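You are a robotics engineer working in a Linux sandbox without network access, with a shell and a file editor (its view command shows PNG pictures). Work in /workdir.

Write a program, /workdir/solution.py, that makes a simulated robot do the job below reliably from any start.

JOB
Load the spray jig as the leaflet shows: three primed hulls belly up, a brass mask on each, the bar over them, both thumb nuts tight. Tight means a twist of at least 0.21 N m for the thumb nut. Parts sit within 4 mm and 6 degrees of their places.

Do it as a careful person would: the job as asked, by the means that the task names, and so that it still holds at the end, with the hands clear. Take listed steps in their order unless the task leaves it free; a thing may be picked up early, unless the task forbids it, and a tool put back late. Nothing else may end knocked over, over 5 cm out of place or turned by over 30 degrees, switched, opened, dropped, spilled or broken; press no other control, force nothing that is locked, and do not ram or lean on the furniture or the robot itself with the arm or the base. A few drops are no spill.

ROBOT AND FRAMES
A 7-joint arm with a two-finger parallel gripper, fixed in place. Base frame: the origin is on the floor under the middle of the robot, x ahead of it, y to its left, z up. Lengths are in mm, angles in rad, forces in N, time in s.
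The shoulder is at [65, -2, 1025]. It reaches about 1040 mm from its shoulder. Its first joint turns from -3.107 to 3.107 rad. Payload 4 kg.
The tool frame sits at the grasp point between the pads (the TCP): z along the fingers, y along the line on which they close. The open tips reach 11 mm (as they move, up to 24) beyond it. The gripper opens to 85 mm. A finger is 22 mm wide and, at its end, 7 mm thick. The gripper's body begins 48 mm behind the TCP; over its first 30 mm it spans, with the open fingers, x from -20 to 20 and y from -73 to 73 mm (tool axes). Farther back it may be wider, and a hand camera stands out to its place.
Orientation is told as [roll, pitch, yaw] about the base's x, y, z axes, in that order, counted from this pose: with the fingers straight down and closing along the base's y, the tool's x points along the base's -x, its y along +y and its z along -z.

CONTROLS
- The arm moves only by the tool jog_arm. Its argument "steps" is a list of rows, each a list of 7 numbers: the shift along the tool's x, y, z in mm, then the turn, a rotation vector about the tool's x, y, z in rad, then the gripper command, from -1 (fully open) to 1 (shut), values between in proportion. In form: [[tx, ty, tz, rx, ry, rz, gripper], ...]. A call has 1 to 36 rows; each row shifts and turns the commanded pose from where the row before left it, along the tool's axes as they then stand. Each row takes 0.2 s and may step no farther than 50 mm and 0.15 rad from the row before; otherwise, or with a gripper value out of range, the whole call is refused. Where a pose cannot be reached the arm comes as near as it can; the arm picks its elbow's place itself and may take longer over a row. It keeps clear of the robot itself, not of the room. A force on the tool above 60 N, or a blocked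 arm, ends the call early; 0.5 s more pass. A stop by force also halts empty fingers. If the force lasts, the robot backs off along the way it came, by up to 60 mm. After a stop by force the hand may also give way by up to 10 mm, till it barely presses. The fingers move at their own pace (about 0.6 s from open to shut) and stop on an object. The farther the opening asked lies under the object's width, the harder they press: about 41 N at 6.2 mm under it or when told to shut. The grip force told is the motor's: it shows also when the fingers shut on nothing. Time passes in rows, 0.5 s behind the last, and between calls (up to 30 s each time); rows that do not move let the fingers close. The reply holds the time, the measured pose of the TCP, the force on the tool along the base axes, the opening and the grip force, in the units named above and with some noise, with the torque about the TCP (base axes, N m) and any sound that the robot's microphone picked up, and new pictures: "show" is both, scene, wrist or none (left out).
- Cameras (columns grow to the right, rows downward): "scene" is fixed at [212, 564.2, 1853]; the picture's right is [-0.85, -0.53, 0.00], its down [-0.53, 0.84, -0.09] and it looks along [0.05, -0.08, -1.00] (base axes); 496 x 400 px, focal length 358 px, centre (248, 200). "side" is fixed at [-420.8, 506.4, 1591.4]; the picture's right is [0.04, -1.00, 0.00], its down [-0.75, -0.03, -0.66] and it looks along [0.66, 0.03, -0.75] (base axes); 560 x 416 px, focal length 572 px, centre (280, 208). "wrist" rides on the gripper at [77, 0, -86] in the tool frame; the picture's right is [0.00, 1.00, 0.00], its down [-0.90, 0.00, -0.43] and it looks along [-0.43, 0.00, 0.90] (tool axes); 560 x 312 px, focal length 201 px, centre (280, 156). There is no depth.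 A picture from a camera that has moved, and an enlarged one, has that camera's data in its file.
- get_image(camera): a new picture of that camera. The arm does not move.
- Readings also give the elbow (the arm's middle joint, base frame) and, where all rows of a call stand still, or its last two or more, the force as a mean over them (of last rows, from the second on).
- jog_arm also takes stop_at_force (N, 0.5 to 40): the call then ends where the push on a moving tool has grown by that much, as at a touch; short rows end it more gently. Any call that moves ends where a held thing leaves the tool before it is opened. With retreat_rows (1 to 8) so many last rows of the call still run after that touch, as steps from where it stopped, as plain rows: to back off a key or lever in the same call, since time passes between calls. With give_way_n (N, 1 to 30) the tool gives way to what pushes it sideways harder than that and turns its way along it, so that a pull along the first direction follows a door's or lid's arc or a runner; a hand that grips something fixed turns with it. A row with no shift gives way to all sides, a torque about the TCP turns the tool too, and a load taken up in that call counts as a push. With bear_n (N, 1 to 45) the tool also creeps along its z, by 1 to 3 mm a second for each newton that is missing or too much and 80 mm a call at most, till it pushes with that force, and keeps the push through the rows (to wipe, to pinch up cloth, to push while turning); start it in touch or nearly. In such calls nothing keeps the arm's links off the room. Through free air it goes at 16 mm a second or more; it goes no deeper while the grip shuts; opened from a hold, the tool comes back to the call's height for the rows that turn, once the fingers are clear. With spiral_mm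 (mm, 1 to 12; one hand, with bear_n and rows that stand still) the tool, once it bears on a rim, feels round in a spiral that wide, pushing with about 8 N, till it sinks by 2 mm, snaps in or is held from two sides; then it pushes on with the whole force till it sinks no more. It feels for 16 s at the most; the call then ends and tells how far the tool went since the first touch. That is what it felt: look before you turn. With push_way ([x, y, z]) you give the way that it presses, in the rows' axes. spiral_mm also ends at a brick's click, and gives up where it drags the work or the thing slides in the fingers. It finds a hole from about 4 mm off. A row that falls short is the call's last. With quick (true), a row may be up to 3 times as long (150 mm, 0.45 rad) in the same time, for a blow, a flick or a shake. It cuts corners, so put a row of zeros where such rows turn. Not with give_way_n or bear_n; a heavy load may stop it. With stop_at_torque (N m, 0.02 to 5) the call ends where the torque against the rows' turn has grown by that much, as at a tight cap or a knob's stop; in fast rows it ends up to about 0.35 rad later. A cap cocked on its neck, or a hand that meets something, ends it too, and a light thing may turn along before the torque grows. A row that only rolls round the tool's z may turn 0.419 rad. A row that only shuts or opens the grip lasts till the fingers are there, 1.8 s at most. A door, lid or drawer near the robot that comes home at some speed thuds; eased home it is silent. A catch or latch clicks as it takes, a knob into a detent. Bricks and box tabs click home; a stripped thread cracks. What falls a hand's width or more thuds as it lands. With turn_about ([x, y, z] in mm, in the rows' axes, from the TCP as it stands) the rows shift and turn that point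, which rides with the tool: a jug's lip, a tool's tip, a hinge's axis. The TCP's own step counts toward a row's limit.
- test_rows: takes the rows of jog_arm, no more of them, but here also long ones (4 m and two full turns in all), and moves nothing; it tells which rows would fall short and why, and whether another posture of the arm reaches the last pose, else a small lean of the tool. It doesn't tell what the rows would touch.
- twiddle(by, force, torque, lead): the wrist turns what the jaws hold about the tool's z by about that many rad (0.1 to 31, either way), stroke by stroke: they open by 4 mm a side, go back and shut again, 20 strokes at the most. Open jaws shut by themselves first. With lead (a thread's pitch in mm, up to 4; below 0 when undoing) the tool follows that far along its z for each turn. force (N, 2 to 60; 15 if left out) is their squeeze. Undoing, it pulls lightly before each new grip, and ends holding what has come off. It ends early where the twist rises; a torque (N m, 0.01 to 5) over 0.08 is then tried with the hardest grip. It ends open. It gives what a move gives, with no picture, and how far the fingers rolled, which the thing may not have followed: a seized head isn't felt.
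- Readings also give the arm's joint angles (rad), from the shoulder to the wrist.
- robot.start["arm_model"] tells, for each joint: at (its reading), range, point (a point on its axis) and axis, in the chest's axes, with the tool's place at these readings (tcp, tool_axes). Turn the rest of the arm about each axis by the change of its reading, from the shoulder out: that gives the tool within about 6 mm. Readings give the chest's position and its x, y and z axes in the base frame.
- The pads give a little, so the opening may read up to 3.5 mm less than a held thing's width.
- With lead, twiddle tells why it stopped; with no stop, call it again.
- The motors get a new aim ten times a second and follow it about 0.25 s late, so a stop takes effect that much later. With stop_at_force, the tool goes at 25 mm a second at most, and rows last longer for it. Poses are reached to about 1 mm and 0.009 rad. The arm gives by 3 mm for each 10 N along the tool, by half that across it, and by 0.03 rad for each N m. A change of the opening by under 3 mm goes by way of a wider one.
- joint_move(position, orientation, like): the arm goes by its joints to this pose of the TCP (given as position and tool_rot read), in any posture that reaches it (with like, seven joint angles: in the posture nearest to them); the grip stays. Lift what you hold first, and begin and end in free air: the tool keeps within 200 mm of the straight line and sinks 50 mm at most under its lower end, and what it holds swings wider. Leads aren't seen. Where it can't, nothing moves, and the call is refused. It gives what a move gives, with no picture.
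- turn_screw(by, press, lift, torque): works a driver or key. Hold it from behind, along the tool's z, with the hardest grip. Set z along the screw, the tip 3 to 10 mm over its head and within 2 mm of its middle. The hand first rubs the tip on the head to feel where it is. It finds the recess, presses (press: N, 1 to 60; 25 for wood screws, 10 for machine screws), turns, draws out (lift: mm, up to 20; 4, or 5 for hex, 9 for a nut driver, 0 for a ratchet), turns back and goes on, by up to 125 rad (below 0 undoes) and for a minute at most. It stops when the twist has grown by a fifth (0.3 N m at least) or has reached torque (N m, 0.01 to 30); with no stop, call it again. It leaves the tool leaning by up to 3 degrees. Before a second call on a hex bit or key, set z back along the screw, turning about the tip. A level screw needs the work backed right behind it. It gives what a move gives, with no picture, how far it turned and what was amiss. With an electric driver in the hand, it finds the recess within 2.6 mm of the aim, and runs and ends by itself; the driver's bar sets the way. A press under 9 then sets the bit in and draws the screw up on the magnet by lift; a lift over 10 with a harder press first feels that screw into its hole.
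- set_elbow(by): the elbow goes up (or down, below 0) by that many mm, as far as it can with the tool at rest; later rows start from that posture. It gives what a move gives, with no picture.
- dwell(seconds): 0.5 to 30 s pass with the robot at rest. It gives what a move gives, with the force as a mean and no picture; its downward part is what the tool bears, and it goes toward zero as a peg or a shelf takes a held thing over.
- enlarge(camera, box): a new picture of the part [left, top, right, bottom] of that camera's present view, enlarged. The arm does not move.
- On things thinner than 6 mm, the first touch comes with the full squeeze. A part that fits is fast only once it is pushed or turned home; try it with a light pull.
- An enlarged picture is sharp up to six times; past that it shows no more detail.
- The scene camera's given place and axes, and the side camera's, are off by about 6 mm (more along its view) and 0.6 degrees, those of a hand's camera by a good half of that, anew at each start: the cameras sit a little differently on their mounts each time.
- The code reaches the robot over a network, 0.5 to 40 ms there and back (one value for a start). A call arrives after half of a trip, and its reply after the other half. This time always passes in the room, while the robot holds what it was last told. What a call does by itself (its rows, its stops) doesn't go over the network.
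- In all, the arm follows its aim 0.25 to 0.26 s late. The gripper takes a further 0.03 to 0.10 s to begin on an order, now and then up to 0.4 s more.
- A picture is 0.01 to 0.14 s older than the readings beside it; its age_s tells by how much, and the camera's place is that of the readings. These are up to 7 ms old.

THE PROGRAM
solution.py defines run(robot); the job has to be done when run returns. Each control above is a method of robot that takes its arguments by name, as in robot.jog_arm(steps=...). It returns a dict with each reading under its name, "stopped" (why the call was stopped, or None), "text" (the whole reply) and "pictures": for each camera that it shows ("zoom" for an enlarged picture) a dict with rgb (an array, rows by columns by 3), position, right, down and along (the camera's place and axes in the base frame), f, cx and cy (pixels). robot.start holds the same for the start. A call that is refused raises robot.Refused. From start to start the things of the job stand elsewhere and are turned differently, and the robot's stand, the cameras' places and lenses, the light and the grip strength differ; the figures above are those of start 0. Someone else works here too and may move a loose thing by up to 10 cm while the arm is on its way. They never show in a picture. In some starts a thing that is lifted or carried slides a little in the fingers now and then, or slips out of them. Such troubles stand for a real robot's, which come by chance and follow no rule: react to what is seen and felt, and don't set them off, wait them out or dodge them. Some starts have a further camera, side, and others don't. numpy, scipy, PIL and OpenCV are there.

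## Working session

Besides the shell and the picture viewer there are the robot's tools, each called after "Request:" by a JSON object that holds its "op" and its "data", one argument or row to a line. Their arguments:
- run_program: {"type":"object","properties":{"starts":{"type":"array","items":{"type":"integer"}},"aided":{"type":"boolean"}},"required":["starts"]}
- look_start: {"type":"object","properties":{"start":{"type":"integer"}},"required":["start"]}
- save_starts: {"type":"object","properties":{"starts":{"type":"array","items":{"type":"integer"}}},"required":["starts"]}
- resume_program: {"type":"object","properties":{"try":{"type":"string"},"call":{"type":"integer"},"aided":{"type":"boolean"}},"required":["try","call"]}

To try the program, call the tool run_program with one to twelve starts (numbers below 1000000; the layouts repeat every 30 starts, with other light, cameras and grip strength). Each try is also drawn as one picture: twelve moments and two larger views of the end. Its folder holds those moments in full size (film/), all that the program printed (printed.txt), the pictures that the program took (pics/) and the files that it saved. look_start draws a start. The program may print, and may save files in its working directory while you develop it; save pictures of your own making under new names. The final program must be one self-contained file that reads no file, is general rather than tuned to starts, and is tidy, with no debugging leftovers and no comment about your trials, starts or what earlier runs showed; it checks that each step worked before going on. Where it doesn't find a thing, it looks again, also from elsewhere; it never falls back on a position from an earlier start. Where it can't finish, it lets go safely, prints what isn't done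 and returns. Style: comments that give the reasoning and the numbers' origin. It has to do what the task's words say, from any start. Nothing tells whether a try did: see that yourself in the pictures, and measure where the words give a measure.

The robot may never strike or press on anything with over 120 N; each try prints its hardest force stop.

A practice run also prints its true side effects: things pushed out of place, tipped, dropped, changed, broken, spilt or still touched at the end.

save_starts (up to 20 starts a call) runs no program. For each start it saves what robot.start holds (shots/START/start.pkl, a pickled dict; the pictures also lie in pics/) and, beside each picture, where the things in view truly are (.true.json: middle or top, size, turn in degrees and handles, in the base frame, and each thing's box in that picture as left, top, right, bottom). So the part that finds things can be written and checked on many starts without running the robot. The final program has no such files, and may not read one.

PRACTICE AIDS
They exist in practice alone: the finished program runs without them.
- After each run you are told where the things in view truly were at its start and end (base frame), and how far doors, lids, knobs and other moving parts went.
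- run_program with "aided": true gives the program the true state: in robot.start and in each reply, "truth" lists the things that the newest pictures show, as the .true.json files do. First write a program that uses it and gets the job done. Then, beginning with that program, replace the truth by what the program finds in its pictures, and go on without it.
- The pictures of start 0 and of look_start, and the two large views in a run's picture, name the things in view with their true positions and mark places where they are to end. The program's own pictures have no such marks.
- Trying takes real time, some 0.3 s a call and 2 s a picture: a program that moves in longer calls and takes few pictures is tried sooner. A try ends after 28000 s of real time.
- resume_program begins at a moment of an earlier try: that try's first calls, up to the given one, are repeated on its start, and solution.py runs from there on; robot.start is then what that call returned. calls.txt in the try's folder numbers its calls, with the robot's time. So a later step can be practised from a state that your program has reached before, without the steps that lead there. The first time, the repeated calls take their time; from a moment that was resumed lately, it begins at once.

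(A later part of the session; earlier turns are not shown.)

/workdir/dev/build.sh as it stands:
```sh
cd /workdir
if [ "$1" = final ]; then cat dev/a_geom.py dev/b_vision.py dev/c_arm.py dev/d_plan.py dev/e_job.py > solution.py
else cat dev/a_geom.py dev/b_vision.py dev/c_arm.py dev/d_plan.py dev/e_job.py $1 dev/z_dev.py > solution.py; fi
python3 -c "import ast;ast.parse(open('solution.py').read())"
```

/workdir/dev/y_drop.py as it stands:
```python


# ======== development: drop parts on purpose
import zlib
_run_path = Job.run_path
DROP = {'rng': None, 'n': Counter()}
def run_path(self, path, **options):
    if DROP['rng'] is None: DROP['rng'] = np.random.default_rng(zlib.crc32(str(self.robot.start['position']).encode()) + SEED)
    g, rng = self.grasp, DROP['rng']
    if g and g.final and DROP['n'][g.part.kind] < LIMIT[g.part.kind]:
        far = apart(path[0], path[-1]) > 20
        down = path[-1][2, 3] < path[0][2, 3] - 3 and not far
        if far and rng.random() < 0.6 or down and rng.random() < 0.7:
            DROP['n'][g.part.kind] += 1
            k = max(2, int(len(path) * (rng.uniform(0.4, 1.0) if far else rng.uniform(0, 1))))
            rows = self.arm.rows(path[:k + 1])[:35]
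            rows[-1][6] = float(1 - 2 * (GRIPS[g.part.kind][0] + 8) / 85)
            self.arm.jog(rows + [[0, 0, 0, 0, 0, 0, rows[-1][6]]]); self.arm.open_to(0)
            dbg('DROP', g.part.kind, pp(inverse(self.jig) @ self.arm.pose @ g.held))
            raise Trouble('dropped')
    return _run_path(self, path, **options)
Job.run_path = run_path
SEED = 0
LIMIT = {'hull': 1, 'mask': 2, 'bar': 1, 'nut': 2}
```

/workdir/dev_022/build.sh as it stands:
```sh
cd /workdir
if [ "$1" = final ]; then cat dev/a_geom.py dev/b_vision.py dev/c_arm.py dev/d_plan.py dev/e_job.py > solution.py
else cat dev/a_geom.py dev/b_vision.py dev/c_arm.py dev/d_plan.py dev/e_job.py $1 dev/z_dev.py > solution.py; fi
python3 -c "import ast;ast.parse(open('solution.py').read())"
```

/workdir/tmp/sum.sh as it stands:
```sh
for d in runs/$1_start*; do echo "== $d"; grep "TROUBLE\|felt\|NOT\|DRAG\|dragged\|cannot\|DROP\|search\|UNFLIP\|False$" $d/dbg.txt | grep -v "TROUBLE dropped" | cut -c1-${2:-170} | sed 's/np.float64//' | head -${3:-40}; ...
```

Request:
{"op": "run_program", "data": {
  "starts": [1,4,7,14,15,19,23,27],
  "aided": true
}}

```text
start 1: the program ran to its end; ended at 973 s after 372 calls; force stops 0; side effects: none; picture: runs/028_start1/film.png
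truly, at the start (base frame, mm): primed hull middle [797.0, 468.0, 749.0], turned -98.0 degrees; brass belly mask middle [543.0, -114.0, 761.0], turned 64.0 degrees; primed hull middle [547.0, 512.0, 749.0], turned 71.0 degrees; brass belly mask middle [638.0, -137.0, 761.0], turned -92.0 degrees; primed hull middle [617.0, 384.0, 749.0], turned -70.0 degrees; brass belly mask middle [752.0, -152.0, 761.0], turned -161.0 degrees; clamp bar middle [508.0, 126.0, 745.0], turned -91.0 degrees; thumb nut middle [535.0, 294.0, 749.0], turned -172.0 degrees; thumb nut middle [711.0, 67.0, 749.0], turned -21.0 degrees
truly, at the end (base frame, mm): primed hull middle [630.0, 197.0, 761.0], turned 0.0 degrees; brass belly mask middle [630.0, 197.0, 774.0], turned -180.0 degrees; primed hull middle [630.0, 131.0, 761.0], turned 0.0 degrees; brass belly mask middle [629.0, 131.0, 774.0], turned 0.0 degrees; primed hull middle [630.0, 64.0, 761.0], turned 0.0 degrees; brass belly mask middle [630.0, 64.0, 774.0], turned -179.0 degrees; clamp bar middle [629.0, 130.0, 778.0], turned -90.0 degrees; thumb nut middle [630.0, 14.0, 792.0], turned -113.0 degrees; thumb nut middle [630.0, 246.0, 792.0], turned 106.0 degrees; spray jig leaflet middle [842.0, 146.0, 873.0], turned -90.0 degrees
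The jig is loaded and both nuts are tight.
cpu 93

start 4: the program ran to its end; ended at 913 s after 339 calls; force stops 0; side effects: none; picture: runs/028_start4/film.png
truly, at the start (base frame, mm): primed hull middle [1.0, 637.0, 749.0], turned 134.0 degrees; brass belly mask middle [429.0, 188.0, 761.0], turned -23.0 degrees; primed hull middle [178.0, 629.0, 749.0], turned 119.0 degrees; brass belly mask middle [588.0, 269.0, 761.0], turned -40.0 degrees; primed hull middle [185.0, 811.0, 749.0], turned -24.0 degrees; brass belly mask middle [643.0, 354.0, 761.0], turned -13.0 degrees; clamp bar middle [203.0, 400.0, 745.0], turned -55.0 degrees; thumb nut middle [104.0, 569.0, 749.0], turned 96.0 degrees; thumb nut middle [510.0, 227.0, 749.0], turned 63.0 degrees
truly, at the end (base frame, mm): primed hull middle [318.0, 432.0, 761.0], turned 45.0 degrees; brass belly mask middle [272.0, 478.0, 774.0], turned 45.0 degrees; primed hull middle [365.0, 385.0, 761.0], turned 45.0 degrees; brass belly mask middle [318.0, 431.0, 774.0], turned 45.0 degrees; primed hull middle [272.0, 478.0, 761.0], turned 45.0 degrees; brass belly mask middle [365.0, 385.0, 774.0], turned 45.0 degrees; clamp bar middle [318.0, 431.0, 778.0], turned -45.0 degrees; thumb nut middle [236.0, 513.0, 792.0], turned 178.0 degrees; thumb nut middle [400.0, 349.0, 792.0], turned 162.0 degrees; spray jig leaflet middle [454.0, 585.0, 873.0], turned -48.0 degrees
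The jig is loaded and both nuts are tight.
cpu 89

start 7: the program ran to its end; ended at 1028 s after 366 calls; force stops 0; side effects: none; picture: runs/028_start7/film.png
truly, at the start (base frame, mm): primed hull middle [139.0, 588.0, 749.0], turned 138.0 degrees; brass belly mask middle [611.0, 283.0, 761.0], turned 69.0 degrees; primed hull middle [173.0, 683.0, 749.0], turned 137.0 degrees; brass belly mask middle [519.0, 360.0, 761.0], turned 53.0 degrees; primed hull middle [320.0, 820.0, 749.0], turned 17.0 degrees; brass belly mask middle [328.0, 450.0, 761.0], turned 131.0 degrees; clamp bar middle [325.0, 377.0, 745.0], turned -44.0 degrees; thumb nut middle [457.0, 549.0, 749.0], turned 38.0 degrees; thumb nut middle [652.0, 378.0, 749.0], turned -137.0 degrees
truly, at the end (base frame, mm): primed hull middle [436.0, 455.0, 761.0], turned 45.0 degrees; brass belly mask middle [435.0, 455.0, 774.0], turned -135.0 degrees; primed hull middle [389.0, 503.0, 761.0], turned 45.0 degrees; brass belly mask middle [389.0, 502.0, 774.0], turned -135.0 degrees; primed hull middle [342.0, 549.0, 761.0], turned 45.0 degrees; brass belly mask middle [342.0, 549.0, 774.0], turned -135.0 degrees; clamp bar middle [389.0, 503.0, 778.0], turned -45.0 degrees; thumb nut middle [307.0, 584.0, 792.0], turned 148.0 degrees; thumb nut middle [471.0, 420.0, 792.0], turned -26.0 degrees; spray jig leaflet middle [540.0, 653.0, 873.0], turned -45.0 degrees
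The jig is loaded and both nuts are tight.
cpu 125

start 14: the program ran to its end; ended at 1094 s after 400 calls; force stops 0; side effects: none; picture: runs/028_start14/film.png
truly, at the start (base frame, mm): primed hull middle [486.0, 303.0, 749.0], turned 79.0 degrees; brass belly mask middle [528.0, -157.0, 761.0], turned 135.0 degrees; primed hull middle [656.0, 361.0, 749.0], turned 59.0 degrees; brass belly mask middle [580.0, -70.0, 761.0], turned -6.0 degrees; primed hull middle [835.0, 357.0, 749.0], turned -72.0 degrees; brass belly mask middle [713.0, -239.0, 761.0], turned 151.0 degrees; clamp bar middle [479.0, 39.0, 745.0], turned -94.0 degrees; thumb nut middle [421.0, 323.0, 749.0], turned 65.0 degrees; thumb nut middle [575.0, -251.0, 749.0], turned -165.0 degrees; spray jig leaflet middle [786.0, 70.0, 873.0], turned -91.0 degrees
truly, at the end (base frame, mm): primed hull middle [581.0, 14.0, 761.0], turned 0.0 degrees; brass belly mask middle [579.0, 80.0, 774.0], turned -179.0 degrees; primed hull middle [580.0, 80.0, 761.0], turned 0.0 degrees; brass belly mask middle [580.0, 146.0, 774.0], turned 180.0 degrees; primed hull middle [580.0, 147.0, 761.0], turned 0.0 degrees; brass belly mask middle [580.0, 14.0, 774.0], turned -180.0 degrees; clamp bar middle [580.0, 80.0, 778.0], turned -90.0 degrees; thumb nut middle [580.0, 196.0, 792.0], turned 128.0 degrees; thumb nut middle [580.0, -36.0, 792.0], turned 14.0 degrees; spray jig leaflet middle [786.0, 70.0, 873.0], turned -91.0 degrees
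The jig is loaded and both nuts are tight.
cpu 125

start 15: the program ran to its end; ended at 933 s after 349 calls; force stops 0; side effects: none; picture: runs/028_start15/film.png
truly, at the start (base frame, mm): primed hull middle [193.0, 607.0, 749.0], turned -179.0 degrees; brass belly mask middle [579.0, 246.0, 761.0], turned -173.0 degrees; primed hull middle [316.0, 660.0, 749.0], turned 169.0 degrees; brass belly mask middle [716.0, 264.0, 761.0], turned 142.0 degrees; primed hull middle [344.0, 814.0, 749.0], turned -11.0 degrees; brass belly mask middle [854.0, 383.0, 761.0], turned 13.0 degrees; clamp bar middle [417.0, 398.0, 745.0], turned -47.0 degrees; thumb nut middle [312.0, 406.0, 749.0], turned -45.0 degrees; thumb nut middle [650.0, 352.0, 749.0], turned -159.0 degrees
truly, at the end (base frame, mm): primed hull middle [495.0, 467.0, 761.0], turned 45.0 degrees; brass belly mask middle [448.0, 513.0, 774.0], turned -135.0 degrees; primed hull middle [542.0, 420.0, 761.0], turned 45.0 degrees; brass belly mask middle [495.0, 467.0, 774.0], turned -135.0 degrees; primed hull middle [449.0, 514.0, 761.0], turned 45.0 degrees; brass belly mask middle [542.0, 420.0, 774.0], turned 45.0 degrees; clamp bar middle [494.0, 467.0, 778.0], turned -45.0 degrees; thumb nut middle [413.0, 549.0, 792.0], turned 38.0 degrees; thumb nut middle [577.0, 385.0, 792.0], turned -75.0 degrees; spray jig leaflet middle [630.0, 596.0, 873.0], turned -41.0 degrees
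The jig is loaded and both nuts are tight.
cpu 90

start 19: the program ran to its end; ended at 1014 s after 389 calls; force stops 0; side effects: none; picture: runs/028_start19/film.png
truly, at the start (base frame, mm): primed hull middle [119.0, 645.0, 749.0], turned -158.0 degrees; brass belly mask middle [544.0, 415.0, 761.0], turned -60.0 degrees; primed hull middle [237.0, 716.0, 749.0], turned 151.0 degrees; brass belly mask middle [504.0, 265.0, 761.0], turned 72.0 degrees; primed hull middle [294.0, 854.0, 749.0], turned 6.0 degrees; brass belly mask middle [657.0, 375.0, 761.0], turned 62.0 degrees; clamp bar middle [251.0, 499.0, 745.0], turned -51.0 degrees; thumb nut middle [348.0, 338.0, 749.0], turned -170.0 degrees; thumb nut middle [453.0, 356.0, 749.0], turned -15.0 degrees
truly, at the end (base frame, mm): primed hull middle [401.0, 491.0, 761.0], turned 45.0 degrees; brass belly mask middle [307.0, 585.0, 774.0], turned 45.0 degrees; primed hull middle [353.0, 538.0, 761.0], turned 45.0 degrees; brass belly mask middle [353.0, 538.0, 774.0], turned -135.0 degrees; primed hull middle [307.0, 584.0, 761.0], turned 45.0 degrees; brass belly mask middle [400.0, 491.0, 774.0], turned -135.0 degrees; clamp bar middle [353.0, 538.0, 778.0], turned -45.0 degrees; thumb nut middle [272.0, 619.0, 792.0], turned -48.0 degrees; thumb nut middle [436.0, 455.0, 792.0], turned 95.0 degrees; spray jig leaflet middle [543.0, 654.0, 873.0], turned -46.0 degrees
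The jig is loaded and both nuts are tight.
cpu 110

start 23: the program ran to its end; ended at 975 s after 371 calls; force stops 0; side effects: none; picture: runs/028_start23/film.png
truly, at the start (base frame, mm): primed hull middle [70.0, 635.0, 749.0], turned 110.0 degrees; brass belly mask middle [473.0, 283.0, 761.0], turned -137.0 degrees; primed hull middle [121.0, 734.0, 749.0], turned 51.0 degrees; brass belly mask middle [553.0, 257.0, 761.0], turned -152.0 degrees; primed hull middle [223.0, 820.0, 749.0], turned 130.0 degrees; brass belly mask middle [639.0, 336.0, 761.0], turned -71.0 degrees; clamp bar middle [290.0, 337.0, 745.0], turned -45.0 degrees; thumb nut middle [229.0, 625.0, 749.0], turned 13.0 degrees; thumb nut middle [436.0, 314.0, 749.0], turned 57.0 degrees
truly, at the end (base frame, mm): primed hull middle [401.0, 420.0, 761.0], turned 45.0 degrees; brass belly mask middle [307.0, 513.0, 774.0], turned 45.0 degrees; primed hull middle [354.0, 467.0, 761.0], turned 45.0 degrees; brass belly mask middle [400.0, 419.0, 774.0], turned -135.0 degrees; primed hull middle [307.0, 514.0, 761.0], turned 45.0 degrees; brass belly mask middle [353.0, 467.0, 774.0], turned 45.0 degrees; clamp bar middle [353.0, 466.0, 778.0], turned -45.0 degrees; thumb nut middle [272.0, 549.0, 792.0], turned 97.0 degrees; thumb nut middle [436.0, 385.0, 792.0], turned 75.0 degrees; spray jig leaflet middle [474.0, 605.0, 873.0], turned -42.0 degrees
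The jig is loaded and both nuts are tight.
cpu 99

start 27: the program ran to its end; ended at 1165 s after 474 calls; force stops 0; side effects: none; picture: runs/028_start27/film.png
truly, at the start (base frame, mm): primed hull middle [111.0, 523.0, 749.0], turned 142.0 degrees; brass belly mask middle [489.0, 332.0, 761.0], turned -135.0 degrees; primed hull middle [170.0, 650.0, 749.0], turned 47.0 degrees; brass belly mask middle [523.0, 222.0, 761.0], turned -93.0 degrees; primed hull middle [237.0, 804.0, 749.0], turned -6.0 degrees; brass belly mask middle [609.0, 263.0, 761.0], turned -35.0 degrees; clamp bar middle [274.0, 389.0, 745.0], turned -49.0 degrees; thumb nut middle [241.0, 628.0, 749.0], turned 137.0 degrees; thumb nut middle [422.0, 245.0, 749.0], turned 133.0 degrees
truly, at the end (base frame, mm): primed hull middle [354.0, 467.0, 761.0], turned 45.0 degrees; brass belly mask middle [307.0, 514.0, 774.0], turned -135.0 degrees; primed hull middle [400.0, 420.0, 761.0], turned 45.0 degrees; brass belly mask middle [354.0, 467.0, 774.0], turned 45.0 degrees; primed hull middle [307.0, 514.0, 761.0], turned 45.0 degrees; brass belly mask middle [400.0, 420.0, 774.0], turned 44.0 degrees; clamp bar middle [354.0, 467.0, 778.0], turned -45.0 degrees; thumb nut middle [272.0, 549.0, 792.0], turned -143.0 degrees; thumb nut middle [436.0, 385.0, 792.0], turned -131.0 degrees; spray jig leaflet middle [492.0, 587.0, 873.0], turned -49.0 degrees
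The jig is loaded and both nuts are tight.
cpu 145
```

```bash
cd /workdir; sh tmp/sum.sh 028 150 14
```

```text
== runs/028_start1
[77] DRAG hull D873 lean 0.6 [-51. -32.  -0.]
[81] DRAG hull D872 lean 0.6 [-51. -32.  -0.]
[89] dragged None [0.9, 1.0, 5.6]
[94] plan hull D818 lean 0.6/0.6 cost 7.0 False
[98] plan hull D817 lean 0.6/0.6 cost 7.0 False
[291] plan nut D653 lean 0.1/0.1 cost 2.3 False
twist 0.38 0.4
== runs/028_start14
[88] DRAG hull D855 lean 0.5 [-200.   -8.   -0.]
[92] DRAG hull D853 lean 0.5 [-150.   -6.   -0.]
[100] dragged None [1.4, 0.3, 6.1]
[109] plan hull D723 lean 0.2/0.2 cost 2.4 False
[184] TROUBLE the fingers shut to 0 mm, which is not the mask 0.0 (-53.7,-237.4,47.1 yaw 41.7 tilt 179.8)
[210]   felt (2.4 -0.9 0.4 | -9 -1 -20) None
[239]   felt (-0.5 -3.5 5.5 | 6 10 27) None
[250]   felt (-1.4 -2.4 0.0 | 10 -5 10) None
[295] TROUBLE stopped in row 12: the held thing left the tool; the command 0.1 (-2.7,-203.9,106.0 yaw 55.2 tilt 179.9)
[313] search nut 3 [ 18. -38.   0.] ('(14.7,-244.0,0.7 yaw 46.3 tilt 2.7)', (0.9), '(-0.1 -1.0 -0.5 yaw -97 tilt 0)')
twist 0.39 0.39
== runs/028_start15
[84] DRAG hull D863 lean 0.5 [ -49. -142.   -0.]
[88] DRAG hull D862 lean 0.5 [ -49. -142.   -0.]
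[96] dragged None [0.1, 0.4, 5.2]
[101] plan hull D718 lean 0.2/0.2 cost 2.5 False
[182] plan mask D883 lean 0.6/0.6 cost 8.1 False
twist 0.4 0.39
== runs/028_start19
[54] plan hull D738 lean 0.4/0.4 cost 5.2 False
[105] DRAG hull D885 lean 0.6 [-122. -158.   -0.]
[109] DRAG hull D886 lean 0.6 [-123. -158.   -0.]
[118] dragged None [0.2, 1.1, 5.5]
[187] TROUBLE the fingers shut to 0 mm, which is not the mask 0.0 (-85.4,-298.2,46.3 yaw -59.4 tilt 179.7)
[239]   felt (0.7 -0.7 -1.9 | -0 5 -4) stopped in row 3: it sank and bears again, or is h
twist 0.39 0.4
== runs/028_start23
[60] TROUBLE stopped in row 18: the held thing left the tool; the command 0.0 (-1.2,-0.5,101.8 yaw 0.1 tilt 174.4)
[78] search hull 3 [-55.  59.   0.] ('(5.7,80.6,16.3 yaw 15.3 tilt 9.1)', (0.81), '(-1.2 0.0 -0.4 yaw -0 tilt 8)')
[78] plan hull D580 lean 0.2/0.0 cost 3.4 False
[118] DRAG hull D837 lean 0.5 [-12. -59.  -0.]
[126] dragged None [0.7, 1.0, 5.3]
[131] plan hull D782 lean 0.4/0.4 cost 4.3 False
twist 0.41 0.39
== runs/028_start27
[76] DRAG hull D825 lean 0.4 [-169. -108.   -0.]
[80] DRAG hull D824 lean 0.4 [-169. -108.   -0.]
[89] dragged None [0.9, 1.5, 4.6]
[106] TROUBLE the fingers shut to 0 mm, which is not the hull 0.1 (-24.1,354.4,25.4 yaw -50.8 tilt 179.9)
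[151] TROUBLE stopped in row 10: the held thing left the tool; the command 0.0 (0.0,-189.4,124.5 yaw -82.1 tilt 179.9)
[169] search mask 3 [-1.  1.  0.] ('(0.5,-186.2,-0.7 yaw 163.5 tilt 0.5)', (0.88), '(0.4 0.2 -0.0 yaw -0 tilt 0)')
[204] TROUBLE stopped in row 11: the held thing left the tool; the command 0.1 (-53.9,-292.2,121.3 yaw -49.2 tilt 179.7)
[222] search mask 3 [41.  3.  0.] ('(-35.1,-306.8,16.0 yaw -136.0 tilt 92.1)', (0.75), '(0.5 2.3 1.3 yaw 0 tilt 90)')
[222] plan mask D535 lean 0.4/1.0 cost -0.4 False
[253] search mask 3 [0. 0. 0.] ('(-38.3,221.3,-0.3 yaw 79.3 tilt 0.7)', (0.8), '(0.5 -0.3 -0.5 yaw -0 tilt 0)')
[273]   felt (-2.9 -1.3 -2.3 | 2 0 12) None
[302]   felt (2.0 0.3 -2.0 | 2 5 17) None
twist 0.42 0.39
== runs/028_start4
[73] DRAG hull D823 lean 0.4 [-161. -118.   -0.]
[77] DRAG hull D821 lean 0.4 [-161. -118.   -0.]
[86] dragged None [1.8, 0.4, 6.2]
twist 0.39 0.39
== runs/028_start7
[93] DRAG hull D863 lean 0.6 [ -96. -115.   -0.]
[97] DRAG hull D861 lean 0.6 [-64. -76.  -0.]
[105] dragged None [0.5, 0.5, 4.6]
[110] plan hull D776 lean 0.4/0.4 cost 5.1 False
[114] plan hull D776 lean 0.4/0.4 cost 5.1 False
[224]   felt (-2.4 0.2 -1.7 | 7 4 -7) None
[253]   felt (-0.4 -0.5 -0.0 | 19 9 8) None
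[308] plan nut D679 lean 0.1/0.1 cost 1.7 False
twist 0.38 0.41
```

```bash
cd /workdir && mkdir -p dev_028 && cp dev/*.py dev_028/ && sed -i 's/^SEED = .*/SEED = 5/' dev/y_drop.py && sh dev/build.sh dev/y_drop.py
```

```text
(no output)
```

Request:
{"op": "run_program", "data": {
  "starts": [16,20,10,17,13,25],
  "aided": true
}}

```text
start 16: the program ran to its end; ended at 476 s after 269 calls; force stops 0; side effects: none; picture: runs/029_start16/film.png
truly, at the start (base frame, mm): primed hull middle [80.0, 592.0, 749.0], turned -10.0 degrees; brass belly mask middle [484.0, 149.0, 761.0], turned 119.0 degrees; primed hull middle [193.0, 501.0, 749.0], turned 1.0 degrees; brass belly mask middle [590.0, 143.0, 761.0], turned -39.0 degrees; primed hull middle [199.0, 687.0, 749.0], turned 99.0 degrees; brass belly mask middle [717.0, 247.0, 761.0], turned -119.0 degrees; clamp bar middle [317.0, 330.0, 745.0], turned -48.0 degrees; thumb nut middle [307.0, 643.0, 749.0], turned 59.0 degrees; thumb nut middle [581.0, 278.0, 749.0], turned 147.0 degrees
truly, at the end (base frame, mm): primed hull middle [80.0, 592.0, 749.0], turned -10.0 degrees; brass belly mask middle [484.0, 149.0, 761.0], turned 119.0 degrees; primed hull middle [296.0, 550.0, 749.0], turned 44.0 degrees; brass belly mask middle [590.0, 143.0, 761.0], turned -39.0 degrees; primed hull middle [463.0, 363.0, 764.0], turned 49.0 degrees; brass belly mask middle [717.0, 247.0, 761.0], turned -119.0 degrees; clamp bar middle [317.0, 330.0, 745.0], turned -48.0 degrees; thumb nut middle [307.0, 643.0, 749.0], turned 59.0 degrees; thumb nut middle [581.0, 278.0, 749.0], turned 147.0 degrees; spray jig leaflet middle [595.0, 487.0, 873.0], turned -44.0 degrees
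Not done: the hull could not be brought to its seat (dropped). Still to fit: {'hull': 3, 'mask': 3, 'bar': 1, 'nut': 2}.
cpu 88

start 20: the program ran to its end; ended at 1092 s after 584 calls; force stops 0; side effects: none; picture: runs/029_start20/film.png
truly, at the start (base frame, mm): primed hull middle [132.0, 494.0, 749.0], turned -11.0 degrees; brass belly mask middle [508.0, 71.0, 761.0], turned 140.0 degrees; primed hull middle [261.0, 512.0, 749.0], turned -50.0 degrees; brass belly mask middle [616.0, 124.0, 761.0], turned 150.0 degrees; primed hull middle [257.0, 671.0, 749.0], turned 160.0 degrees; brass belly mask middle [657.0, 203.0, 761.0], turned -54.0 degrees; clamp bar middle [316.0, 270.0, 745.0], turned -55.0 degrees; thumb nut middle [187.0, 633.0, 749.0], turned 81.0 degrees; thumb nut middle [548.0, 205.0, 749.0], turned -80.0 degrees; spray jig leaflet middle [566.0, 492.0, 873.0], turned -45.0 degrees; side slide middle [33.0, 610.0, 750.0], turned -40.0 degrees
truly, at the end (base frame, mm): primed hull middle [425.0, 325.0, 761.0], turned 45.0 degrees; brass belly mask middle [471.0, 278.0, 774.0], turned -135.0 degrees; primed hull middle [472.0, 279.0, 761.0], turned 45.0 degrees; brass belly mask middle [425.0, 325.0, 774.0], turned -135.0 degrees; primed hull middle [378.0, 372.0, 761.0], turned 45.0 degrees; brass belly mask middle [378.0, 372.0, 774.0], turned -135.0 degrees; clamp bar middle [424.0, 325.0, 778.0], turned 135.0 degrees; thumb nut middle [187.0, 633.0, 749.0], turned 81.0 degrees; thumb nut middle [548.0, 205.0, 749.0], turned -80.0 degrees; spray jig leaflet middle [566.0, 492.0, 873.0], turned -45.0 degrees
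Not done: the bar is out of the hand's reach. Still to fit: {'bar': 1, 'nut': 2}.
cpu 284

start 10: the program ran to its end; ended at 1484 s after 648 calls; force stops 0; side effects: none; picture: runs/029_start10/film.png
truly, at the start (base frame, mm): primed hull middle [71.0, 638.0, 749.0], turned 82.0 degrees; brass belly mask middle [501.0, 162.0, 761.0], turned -55.0 degrees; primed hull middle [146.0, 507.0, 749.0], turned -30.0 degrees; brass belly mask middle [631.0, 147.0, 761.0], turned -120.0 degrees; primed hull middle [256.0, 762.0, 749.0], turned 62.0 degrees; brass belly mask middle [524.0, 237.0, 761.0], turned 145.0 degrees; clamp bar middle [273.0, 304.0, 745.0], turned -48.0 degrees; thumb nut middle [341.0, 525.0, 749.0], turned -93.0 degrees; thumb nut middle [418.0, 216.0, 749.0], turned -135.0 degrees; side slide middle [-38.0, 681.0, 750.0], turned -40.0 degrees; side slide middle [58.0, 777.0, 750.0], turned -49.0 degrees; hull core insert middle [-74.0, 767.0, 756.0], turned 129.0 degrees
truly, at the end (base frame, mm): primed hull middle [400.0, 350.0, 761.0], turned 45.0 degrees; brass belly mask middle [354.0, 396.0, 774.0], turned 45.0 degrees; primed hull middle [354.0, 397.0, 761.0], turned 45.0 degrees; brass belly mask middle [400.0, 349.0, 774.0], turned 45.0 degrees; primed hull middle [308.0, 443.0, 761.0], turned 44.0 degrees; brass belly mask middle [307.0, 443.0, 774.0], turned -136.0 degrees; clamp bar middle [354.0, 396.0, 778.0], turned -45.0 degrees; thumb nut middle [272.0, 478.0, 792.0], turned 44.0 degrees; thumb nut middle [436.0, 314.0, 792.0], turned -169.0 degrees; spray jig leaflet middle [516.0, 541.0, 873.0], turned -45.0 degrees
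The jig is loaded and both nuts are tight.
cpu 251

start 17: the program ran to its end; ended at 474 s after 281 calls; force stops 0; side effects: none; picture: runs/029_start17/film.png
truly, at the start (base frame, mm): primed hull middle [229.0, 455.0, 749.0], turned 117.0 degrees; brass belly mask middle [549.0, 166.0, 761.0], turned 52.0 degrees; primed hull middle [151.0, 624.0, 749.0], turned 88.0 degrees; brass belly mask middle [497.0, 286.0, 761.0], turned 22.0 degrees; primed hull middle [289.0, 705.0, 749.0], turned 103.0 degrees; brass belly mask middle [695.0, 273.0, 761.0], turned 87.0 degrees; clamp bar middle [351.0, 292.0, 745.0], turned -48.0 degrees; thumb nut middle [283.0, 536.0, 749.0], turned -90.0 degrees; thumb nut middle [598.0, 112.0, 749.0], turned -154.0 degrees; side slide middle [33.0, 681.0, 750.0], turned -40.0 degrees
truly, at the end (base frame, mm): primed hull middle [427.0, 343.0, 772.0], turned 58.0 degrees; brass belly mask middle [549.0, 166.0, 761.0], turned 52.0 degrees; primed hull middle [213.0, 608.0, 749.0], turned 76.0 degrees; brass belly mask middle [497.0, 286.0, 761.0], turned 22.0 degrees; primed hull middle [289.0, 705.0, 749.0], turned 103.0 degrees; brass belly mask middle [695.0, 273.0, 761.0], turned 87.0 degrees; clamp bar middle [351.0, 292.0, 745.0], turned -48.0 degrees; thumb nut middle [283.0, 536.0, 749.0], turned -90.0 degrees; thumb nut middle [598.0, 112.0, 749.0], turned -154.0 degrees; spray jig leaflet middle [561.0, 540.0, 873.0], turned -50.0 degrees
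Not done: the hull could not be brought to its seat (stopped in row 7: the held thing left the tool; the commanded pose is now the measured one). Still to fit: {'hull': 3, 'mask': 3, 'bar': 1, 'nut': 2}.
cpu 68

start 13: the program ran to its end; ended at 1900 s after 939 calls; force stops 0; side effects: none; picture: runs/029_start13/film.png
truly, at the start (base frame, mm): primed hull middle [109.0, 571.0, 749.0], turned 8.0 degrees; brass belly mask middle [743.0, 180.0, 761.0], turned -164.0 degrees; primed hull middle [281.0, 596.0, 749.0], turned -44.0 degrees; brass belly mask middle [605.0, 150.0, 761.0], turned -11.0 degrees; primed hull middle [353.0, 749.0, 749.0], turned 110.0 degrees; brass belly mask middle [611.0, 262.0, 761.0], turned -36.0 degrees; clamp bar middle [356.0, 296.0, 745.0], turned -64.0 degrees; thumb nut middle [205.0, 451.0, 749.0], turned 119.0 degrees; thumb nut middle [551.0, 242.0, 749.0], turned -176.0 degrees; side slide middle [33.0, 681.0, 750.0], turned -40.0 degrees
truly, at the end (base frame, mm): primed hull middle [425.0, 397.0, 761.0], turned 45.0 degrees; brass belly mask middle [471.0, 350.0, 774.0], turned -135.0 degrees; primed hull middle [471.0, 349.0, 761.0], turned 45.0 degrees; brass belly mask middle [424.0, 396.0, 774.0], turned 45.0 degrees; primed hull middle [377.0, 443.0, 761.0], turned 45.0 degrees; brass belly mask middle [377.0, 443.0, 774.0], turned 45.0 degrees; clamp bar middle [424.0, 396.0, 778.0], turned -45.0 degrees; thumb nut middle [205.0, 451.0, 749.0], turned 119.0 degrees; thumb nut middle [597.0, 256.0, 749.0], turned -80.0 degrees; spray jig leaflet middle [577.0, 546.0, 873.0], turned -45.0 degrees
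Not done: the nut could not be brought to its seat (the nut left the fingers). Still to fit: {'nut': 2}.
cpu 266

start 25: the program ran to its end; ended at 1504 s after 646 calls; force stops 0; side effects: none; picture: runs/029_start25/film.png
truly, at the start (base frame, mm): primed hull middle [75.0, 604.0, 749.0], turned 93.0 degrees; brass belly mask middle [474.0, 232.0, 761.0], turned 107.0 degrees; primed hull middle [120.0, 682.0, 749.0], turned -46.0 degrees; brass belly mask middle [501.0, 310.0, 761.0], turned -50.0 degrees; primed hull middle [200.0, 795.0, 749.0], turned -124.0 degrees; brass belly mask middle [652.0, 367.0, 761.0], turned 81.0 degrees; clamp bar middle [281.0, 349.0, 745.0], turned 133.0 degrees; thumb nut middle [189.0, 697.0, 749.0], turned -132.0 degrees; thumb nut middle [422.0, 183.0, 749.0], turned -20.0 degrees; spray jig leaflet middle [471.0, 644.0, 873.0], turned -43.0 degrees
truly, at the end (base frame, mm): primed hull middle [365.0, 455.0, 761.0], turned 45.0 degrees; brass belly mask middle [319.0, 502.0, 774.0], turned -135.0 degrees; primed hull middle [319.0, 503.0, 761.0], turned 45.0 degrees; brass belly mask middle [272.0, 549.0, 774.0], turned 45.0 degrees; primed hull middle [271.0, 549.0, 761.0], turned 45.0 degrees; brass belly mask middle [365.0, 455.0, 774.0], turned -135.0 degrees; clamp bar middle [318.0, 502.0, 778.0], turned 135.0 degrees; thumb nut middle [236.0, 584.0, 792.0], turned -42.0 degrees; thumb nut middle [400.0, 420.0, 792.0], turned 65.0 degrees; spray jig leaflet middle [471.0, 644.0, 873.0], turned -43.0 degrees
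The jig is loaded and both nuts are tight.
cpu 245
```

```bash
cd /workdir; sed -n 5,60p runs/029_start16/dbg.txt | cut -c1-190
```

```text
[20] stock h1/-180 h2/-180 n1/0 h1/0 m1/-180 b1/-180 n1/0 m1/-0 m0/180
[24] stock m1/-180 m0/180 h1/-0 h1/-180 m3/0 b0/-180 n0/0 n3/0 h0/-179
[24] plan hull D702 lean 0.0/0.0 cost 0.7 True
[28] measure hull 1/-0 0.94 1.22
[33] held (0.0 0.6 0.0 | 0 -0 1) 0.92 (0.2 0.6 0.7 | -0 -8 -1) 0.93 true (-0.5 -0.2 0.0 yaw 0 tilt 0) w 40.9
[37] DROP hull (6.3,-18.7,75.0 yaw 6.1 tilt 0.2)
[37] TROUBLE dropped 0.0 (-5.6,-20.7,100.8 yaw 6.1 tilt 179.6)
[55] search hull 3 [ 21. -19.   0.] ('(4.7,-44.5,16.1 yaw -176.1 tilt 37.9)', np.float64(0.64), '(1.3 0.5 1.5 yaw -0 tilt 172)')
[55] plan hull D518 lean 0.0/0.0 cost 0.3 False
[59] measure hull 1/1 0.98 1.21
[59] plan hull D519 lean 0.0/0.0 cost 0.3 False
[63] measure hull 1/1 0.96 1.22
[68] held (0.1 0.8 0.0 | 0 0 0) 0.98 (0.3 0.9 0.8 | -0 -2 -1) 0.98 true (-0.3 0.0 0.0 yaw -1 tilt 0) w 41.0
[73]   down (0.1 -0.0 0.1 | -1 -0 2) stopped in row 12: the force o
[75] plan hull D600 lean 0.0/0.0 cost 0.0 False
[79] measure hull 1/0 1.0 1.29
[84] held (-0.0 0.7 0.0 | 0 -0 1) 0.87 (0.2 0.7 0.8 | -0 1 1) 0.96 true (-0.5 -0.1 0.0 yaw -0 tilt 0) w 40.8
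[89]   down (0.0 0.2 0.2 | 2 2 -2) stopped in row 12: the force o
[91] plan hull D600 lean 0.0/0.0 cost 0.0 False
[95] measure hull 1/-0 0.95 1.28
[100] held (0.5 0.6 0.0 | 0 -0 8) 0.89 (0.8 0.5 0.8 | -0 -1 8) 0.96 true (0.0 -0.0 0.0 yaw 0 tilt 1) w 41.1
[105]   down (-0.3 0.4 0.0 | 2 -0 -3) stopped in row 12: the force o
[107] plan hull D600 lean 0.0/0.0 cost 0.0 False
[111] measure hull 1/-0 0.98 1.39
[116] held (0.1 0.8 0.0 | -0 0 3) 0.85 (0.4 0.8 1.1 | -0 0 2) 0.97 true (-0.4 0.2 0.0 yaw 0 tilt 1) w 40.6
[121]   down (-0.1 0.5 0.0 | 0 0 -0) stopped in row 11: the force o
[123] plan hull D600 lean 0.0/0.0 cost 0.0 False
[127] measure hull 1/-0 1.0 1.31
[132] held (0.3 0.9 0.0 | -0 -0 -2) 0.88 (0.6 0.9 0.8 | 0 1 -3) 0.96 true (0.3 -0.2 0.0 yaw 0 tilt 0) w 41.3
[137]   down (-0.1 0.2 0.2 | 0 0 -1) stopped in row 12: the force o
[139] plan hull D600 lean 0.0/0.0 cost 0.0 False
[143] measure hull 1/-0 0.98 1.28
[148] held (-0.4 0.6 0.0 | -0 0 0) 0.87 (-0.1 0.6 1.0 | -0 1 -0) 0.94 true (-0.8 -0.2 0.0 yaw 0 tilt 1) w 40.6
[153]   down (0.2 0.4 -0.1 | 0 0 -6) stopped in row 11: the force o
[155] plan hull D600 lean 0.0/0.0 cost 0.0 False
[159] measure hull 1/0 0.95 1.29
[164] held (-0.4 0.8 0.0 | -0 -0 3) 0.86 (-0.1 0.8 1.0 | -0 1 3) 0.98 true (-0.9 -0.5 0.0 yaw 1 tilt 0) w 40.8
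[169]   down (0.2 0.2 -0.1 | 2 1 5) stopped in row 12: the force o
[171] plan hull D600 lean 0.0/0.0 cost 0.0 False
[175] measure hull 1/0 0.95 1.42
[180] held (0.3 0.8 0.0 | -0 -0 6) 0.88 (0.5 0.8 1.0 | -0 1 5) 0.96 true (-0.3 -0.2 0.0 yaw -0 tilt 1) w 40.8
[185]   down (0.9 -0.4 -0.2 | 0 2 -3) stopped in row 11: the force o
[187] plan hull D600 lean 0.0/0.0 cost 0.0 False
[191] measure hull 1/1 0.95 1.24
[196] held (0.2 0.7 0.0 | 0 0 2) 0.91 (0.4 0.7 0.8 | -0 -0 2) 0.98 true (-0.2 -0.2 0.0 yaw 0 tilt 0) w 40.7
[201]   down (0.5 1.0 -0.0 | -2 0 -1) stopped in row 12: the force o
[203] plan hull D600 lean 0.0/0.0 cost 0.0 False
[207] measure hull 1/-0 0.95 1.35
[212] held (-0.7 0.5 0.0 | 0 -0 -1) 0.86 (-0.4 0.5 1.1 | 0 1 -1) 0.97 true (-1.2 -0.5 0.0 yaw -0 tilt 1) w 41.2
[217]   down (-0.8 -0.5 0.0 | 0 0 -3) stopped in row 11: the force o
[219] plan hull D600 lean 0.0/0.0 cost 0.0 False
[223] measure hull 1/-0 0.96 1.31
[228] held (-0.2 0.8 0.0 | 0 0 1) 0.86 (0.1 0.8 0.9 | 0 2 1) 0.95 true (-0.4 0.4 0.0 yaw -1 tilt 1) w 41.3
[233]   down (0.5 0.8 0.4 | 0 0 5) stopped in row 12: the force o
[235] plan hull D600 lean 0.0/0.0 cost 0.0 False
[239] measure hull 1/0 1.0 1.24
```

```bash
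cd /workdir && sed -n 5,50p runs/029_start17/dbg.txt | cut -c1-190
```

```text
[21] stock h1/-0 h2/0 h2/-0 m1/-0 n1/0 m1/0 m0/-180 b1/-180 n4/0
[25] stock m1/-0 n1/0 m1/0 m0/-180 h1/-0 h1/0 h0/-0 b1/-180 n0/0
[25] plan hull D485 lean 0.0/0.0 cost 0.8 True
[29] measure hull 1/-0 0.99 1.31
[34] held (0.1 -0.7 0.0 | -0 0 4) 0.91 (0.3 -0.8 0.7 | -0 2 4) 0.94 true (-0.4 -0.5 0.0 yaw 0 tilt 0) w 41.2
[38] DROP hull (-17.3,-25.1,76.4 yaw 11.8 tilt 0.1)
[38] TROUBLE dropped 0.0 (-5.8,-21.8,101.1 yaw 11.6 tilt 179.6)
[56] search hull 3 [  2. -16.   0.] ('(-36.9,-30.4,32.5 yaw 12.7 tilt 90.6)', np.float64(0.76), '(-0.8 -0.3 -0.4 yaw 0 tilt 90)')
[56] plan hull D631 lean 0.0/0.0 cost 0.0 False
[60] measure hull 1/-0 0.97 1.18
[65] held (0.1 -0.8 0.0 | 0 -0 1) 0.98 (0.1 -0.8 0.3 | -0 2 2) 0.98 true (-0.9 0.2 0.0 yaw 0 tilt 0) w 41.2
[70]   down (1.3 -0.6 0.2 | 1 -0 -4) stopped in row 13: the force o
[72] plan hull D627 lean 0.0/0.0 cost 0.0 False
[76] measure hull 1/-0 0.98 1.21
[81] held (0.2 -0.7 0.0 | 0 -0 -7) 0.97 (0.3 -0.7 0.5 | -0 3 -7) 0.95 true (-0.8 0.1 0.0 yaw -0 tilt 0) w 41.2
[86]   down (0.3 0.2 -0.2 | 0 0 -3) stopped in row 12: the force o
[88] plan hull D627 lean 0.0/0.0 cost 0.0 False
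[92] measure hull 1/-0 0.98 1.24
[97] held (0.3 -0.6 0.0 | 0 0 -4) 0.92 (0.4 -0.6 0.7 | -0 2 -4) 0.94 true (-0.9 0.4 0.0 yaw 0 tilt 1) w 40.6
[102]   down (-0.6 -0.6 -0.4 | -0 1 -0) stopped in row 12: the force o
[104] plan hull D627 lean 0.0/0.0 cost 0.0 False
[108] measure hull 1/-0 0.97 1.18
[113] held (0.3 -0.7 0.0 | 0 0 3) 0.98 (0.4 -0.8 0.4 | -0 3 3) 0.97 true (-0.7 -0.5 0.0 yaw 0 tilt 0) w 41.1
[118]   down (0.5 0.2 0.3 | 0 0 0) stopped in row 12: the force o
[120] plan hull D627 lean 0.0/0.0 cost 0.0 False
[124] measure hull 1/-0 0.98 1.22
[129] held (-0.8 -0.7 0.0 | 0 0 2) 0.92 (-0.7 -0.7 0.6 | 0 3 3) 0.95 true (-1.5 -0.1 0.0 yaw 1 tilt 1) w 41.3
[134]   down (0.2 -0.4 0.1 | 0 0 4) stopped in row 12: the force o
[136] plan hull D627 lean 0.0/0.0 cost 0.0 False
[140] measure hull 1/0 0.98 1.24
[145] held (0.2 -0.6 0.0 | 0 0 -9) 0.98 (0.3 -0.6 0.5 | -0 4 -9) 0.94 true (-0.3 -0.2 0.0 yaw -0 tilt 0) w 41.3
[150]   down (-0.1 -0.2 0.2 | -0 2 1) stopped in row 11: the force o
[152] plan hull D627 lean 0.0/0.0 cost 0.0 False
[156] measure hull 1/0 0.98 1.21
[161] held (0.3 -0.8 0.0 | 0 -0 -1) 0.98 (0.5 -0.8 0.5 | -0 2 -1) 0.97 true (-0.5 -0.4 0.0 yaw -0 tilt 0) w 40.8
[166]   down (-0.1 -1.5 -0.2 | -0 2 1) stopped in row 11: the force o
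[168] plan hull D627 lean 0.0/0.0 cost 0.0 False
[172] measure hull 1/-0 0.99 1.21
[177] held (-0.1 -0.8 0.0 | 0 0 -4) 0.88 (0.1 -0.8 0.8 | -0 2 -4) 0.96 true (-1.0 -0.7 0.0 yaw -0 tilt 1) w 40.9
[182]   down (-0.5 0.5 -0.0 | 0 -1 7) stopped in row 11: the force o
[184] plan hull D627 lean 0.0/0.0 cost 0.0 False
[188] measure hull 1/0 0.99 1.27
[193] held (0.9 -0.6 0.0 | 0 -0 -5) 0.94 (1.0 -0.6 0.6 | 0 2 -5) 0.97 true (0.0 -0.3 0.0 yaw -0 tilt 1) w 41.1
[198]   down (0.1 -0.6 0.1 | 0 -2 0) stopped in row 12: the force o
[200] plan hull D627 lean 0.0/0.0 cost 0.0 False
[204] measure hull 1/-0 0.99 1.23
```

```bash
cd /workdir && grep -v "measure\|held\|stock\|touch" runs/029_start20/dbg.txt | tail -22 | cut -c1-190; echo; grep -v "measure\|stock\|touch" runs/029_start13/dbg.txt | grep -A28 "DROP nut" | head -50 | cut -c1-190
```

```text
[334] plan mask D570 lean 0.0/0.0 cost 0.1 True
[352]   down (-0.2 -0.0 -0.5 | 0 -0 5) stopped in row 11: the force o
[355]   put (-0.2 -0.0 0.0 | 0 0 4) 0.81 true (-0.6 0.3 -0.8 yaw 0 tilt 0)
[360] plan mask D505 lean 0.0/0.0 cost 0.2 True
[373] DROP mask (-20.3,-105.8,74.6 yaw 16.1 tilt 0.3)
[373] TROUBLE dropped 0.1 (-20.4,-105.8,121.6 yaw -79.9 tilt 179.6)
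[391] search mask 3 [-29. -13.   0.] ('(-47.7,-112.2,32.0 yaw 12.2 tilt 109.0)', np.float64(0.81), '(-0.1 0.9 0.7 yaw -0 tilt 109)')
[391] plan mask D461 lean 0.0/0.0 cost 33.1 False
[404]   down (-0.2 -0.6 -0.0 | -2 6 -0) stopped in row 10: the force o
[422] search mask 3 [0. 0. 0.] ('(-109.0,-159.5,15.0 yaw 156.4 tilt 90.2)', np.float64(0.77), '(-0.6 -2.0 0.6 yaw -0 tilt 90)')
[422] plan mask D422 lean 0.5/1.0 cost -4.0 False
[435]   down (-0.5 -0.2 0.1 | -5 1 -6) stopped in row 12: the force o
[453] search mask 3 [0. 0. 0.] ('(-101.0,-241.1,-0.4 yaw 162.3 tilt 0.3)', np.float64(0.87), '(-0.2 -0.1 -0.3 yaw -0 tilt 0)')
[453] plan mask D470 lean 0.0/0.0 cost 0.3 True
[470]   down (-0.5 -0.1 -0.5 | 0 -1 -5) stopped in row 11: the force o
[473]   put (-0.5 0.1 0.0 | 0 0 -3) 0.87 true (-1.4 0.1 -0.8 yaw 0 tilt 0)
[478] plan bar D372 lean 0.0/0.0 cost 0.4 True
[492] DROP bar (0.3,0.1,67.8 yaw -90.0 tilt 0.3)
[492] TROUBLE dropped 0.1 (-0.1,-0.1,93.4 yaw -89.9 tilt 179.8)
[510] search bar 3 [-0. -0.  0.] None
[522] search bar 3 [0. 0. 0.] None
[582] search bar 3 [-194.  181.    0.] ('(2.6,1.5,40.6 yaw -90.1 tilt 32.2)', np.float64(0.68), '(1.4 -3.8 -5.9 yaw 0 tilt 0)')

[428] DROP nut (-8.8,-157.4,75.4 yaw 57.4 tilt 0.0)
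[428] TROUBLE dropped 0.2 (-9.5,-157.6,105.3 yaw 43.4 tilt 179.7)
[446] search nut 3 [ 6. -4.  0.] ('(-8.7,-165.1,0.8 yaw 65.2 tilt 1.9)', np.float64(0.9), '(1.1 -0.1 -0.7 yaw -109 tilt 0)')
[446] plan nut D548 lean 0.0/0.0 cost 0.4 True
[455] held (-0.0 -0.4 0.0 | -0 -0 -103) 0.99 (0.5 -0.4 0.3 | -1 -18 -96) 0.99 true (1.2 -0.2 -0.0 yaw -109 tilt 0) w 28.2
[459] DROP nut (-3.8,-137.4,74.8 yaw 96.4 tilt 0.1)
[459] TROUBLE dropped 0.0 (-4.2,-137.2,104.1 yaw 90.5 tilt 179.6)
[477] search nut 3 [  89. -130.    0.] ('(-35.1,-297.1,-4.4 yaw 41.6 tilt 15.3)', np.float64(0.74), '(0.3 0.9 4.9 yaw -171 tilt 180)')
[477] plan nut D573 lean 0.2/0.1 cost 1.1 False
[490]   down (-0.1 -0.1 -0.5 | 3 -3 -4) stopped in row 12: the force o
[492] plan nut D605 lean 0.0/0.0 cost 0.0 True
[501] held (2.7 -2.3 0.0 | -0 -0 -385) 0.58 (7.4 -5.8 5.6 | -172 -241 -91) 0.71 true (-0.6 0.0 -0.0 yaw 152 tilt 180) w 27.6
[506] held (-0.8 0.3 0.0 | -1 1 -473) 0.49 (-1.8 1.2 -1.6 | 5 -3 114) 0.53 true (-3.0 2.3 -0.5 yaw -63 tilt 180) w 27.6
[506] TROUBLE the nut does not lie in the fingers as it should 27.6 (1.0,-119.3,94.0 yaw 117.2 tilt 179.8)
[511]   down (-0.3 -0.4 0.1 | -2 2 5) stopped in row 11: the force o
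[513] plan nut D602 lean 0.0/0.0 cost 0.0 True
[522] held (3.9 -2.6 0.0 | 0 -0 168) 0.6 (8.1 -5.9 5.1 | -169 -241 -90) 0.68 true (0.6 0.2 -0.0 yaw 152 tilt 180) w 27.1
[527] held (-0.8 0.2 -0.0 | 3 -2 -782) 0.52 (5.0 -3.5 6.8 | -147 -275 -71) 0.67 true (-3.7 2.2 0.3 yaw -63 tilt 180) w 27.1
[532]   down (-0.4 -0.4 10.3 | -6 -1 -3) stopped in row 4: the force on
[533] first turn 4.1 None [1.3, 0.1, 3.6] (0.2 0.8 10.3 | 0 -3 2219)
[534]   pulled [-0.4, 0.0, 0.0] 3.4
[534] NOT CAUGHT
[539] held (0.4 0.4 0.0 | 4 -1 -760) 0.54 (5.4 -3.7 6.4 | -154 -267 -293) 0.68 true (-3.1 2.2 0.4 yaw -63 tilt 180) w 27.1
[541]   down (-0.8 -0.2 10.4 | 0 -5 0) stopped in row 5: the force on
[542] first turn 4.2 None [-0.3, -0.9, 5.9] (0.6 0.1 10.3 | 13 1 2080)
[543]   pulled [-0.4, -0.2, -0.4] 3.2
[543] NOT CAUGHT
[548] held (-3.2 1.6 0.0 | 0 -1 482) 0.42 (-7.7 3.9 0.7 | 205 378 217) 0.64 true (-2.9 1.7 4.7 yaw -63 tilt 179) w 27.1
[551]   down (-0.7 0.4 6.5 | 1 1 -0) stopped in row 7: the force on
[552] first turn 4.5 None [-2.4, 0.5, 4.0] (-0.2 -2.8 0.5 | -2 4 1801)
[553]   pulled [-2.1, 1.0, -1.1] 3.0
[553] NOT CAUGHT
[553] TROUBLE the nut does not catch on its stud 27.1 (6.3,-108.4,73.3 yaw -138.4 tilt 156.0)
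[558]   down (-1.3 0.4 0.5 | 3 4 1) stopped in row 11: the force o
```

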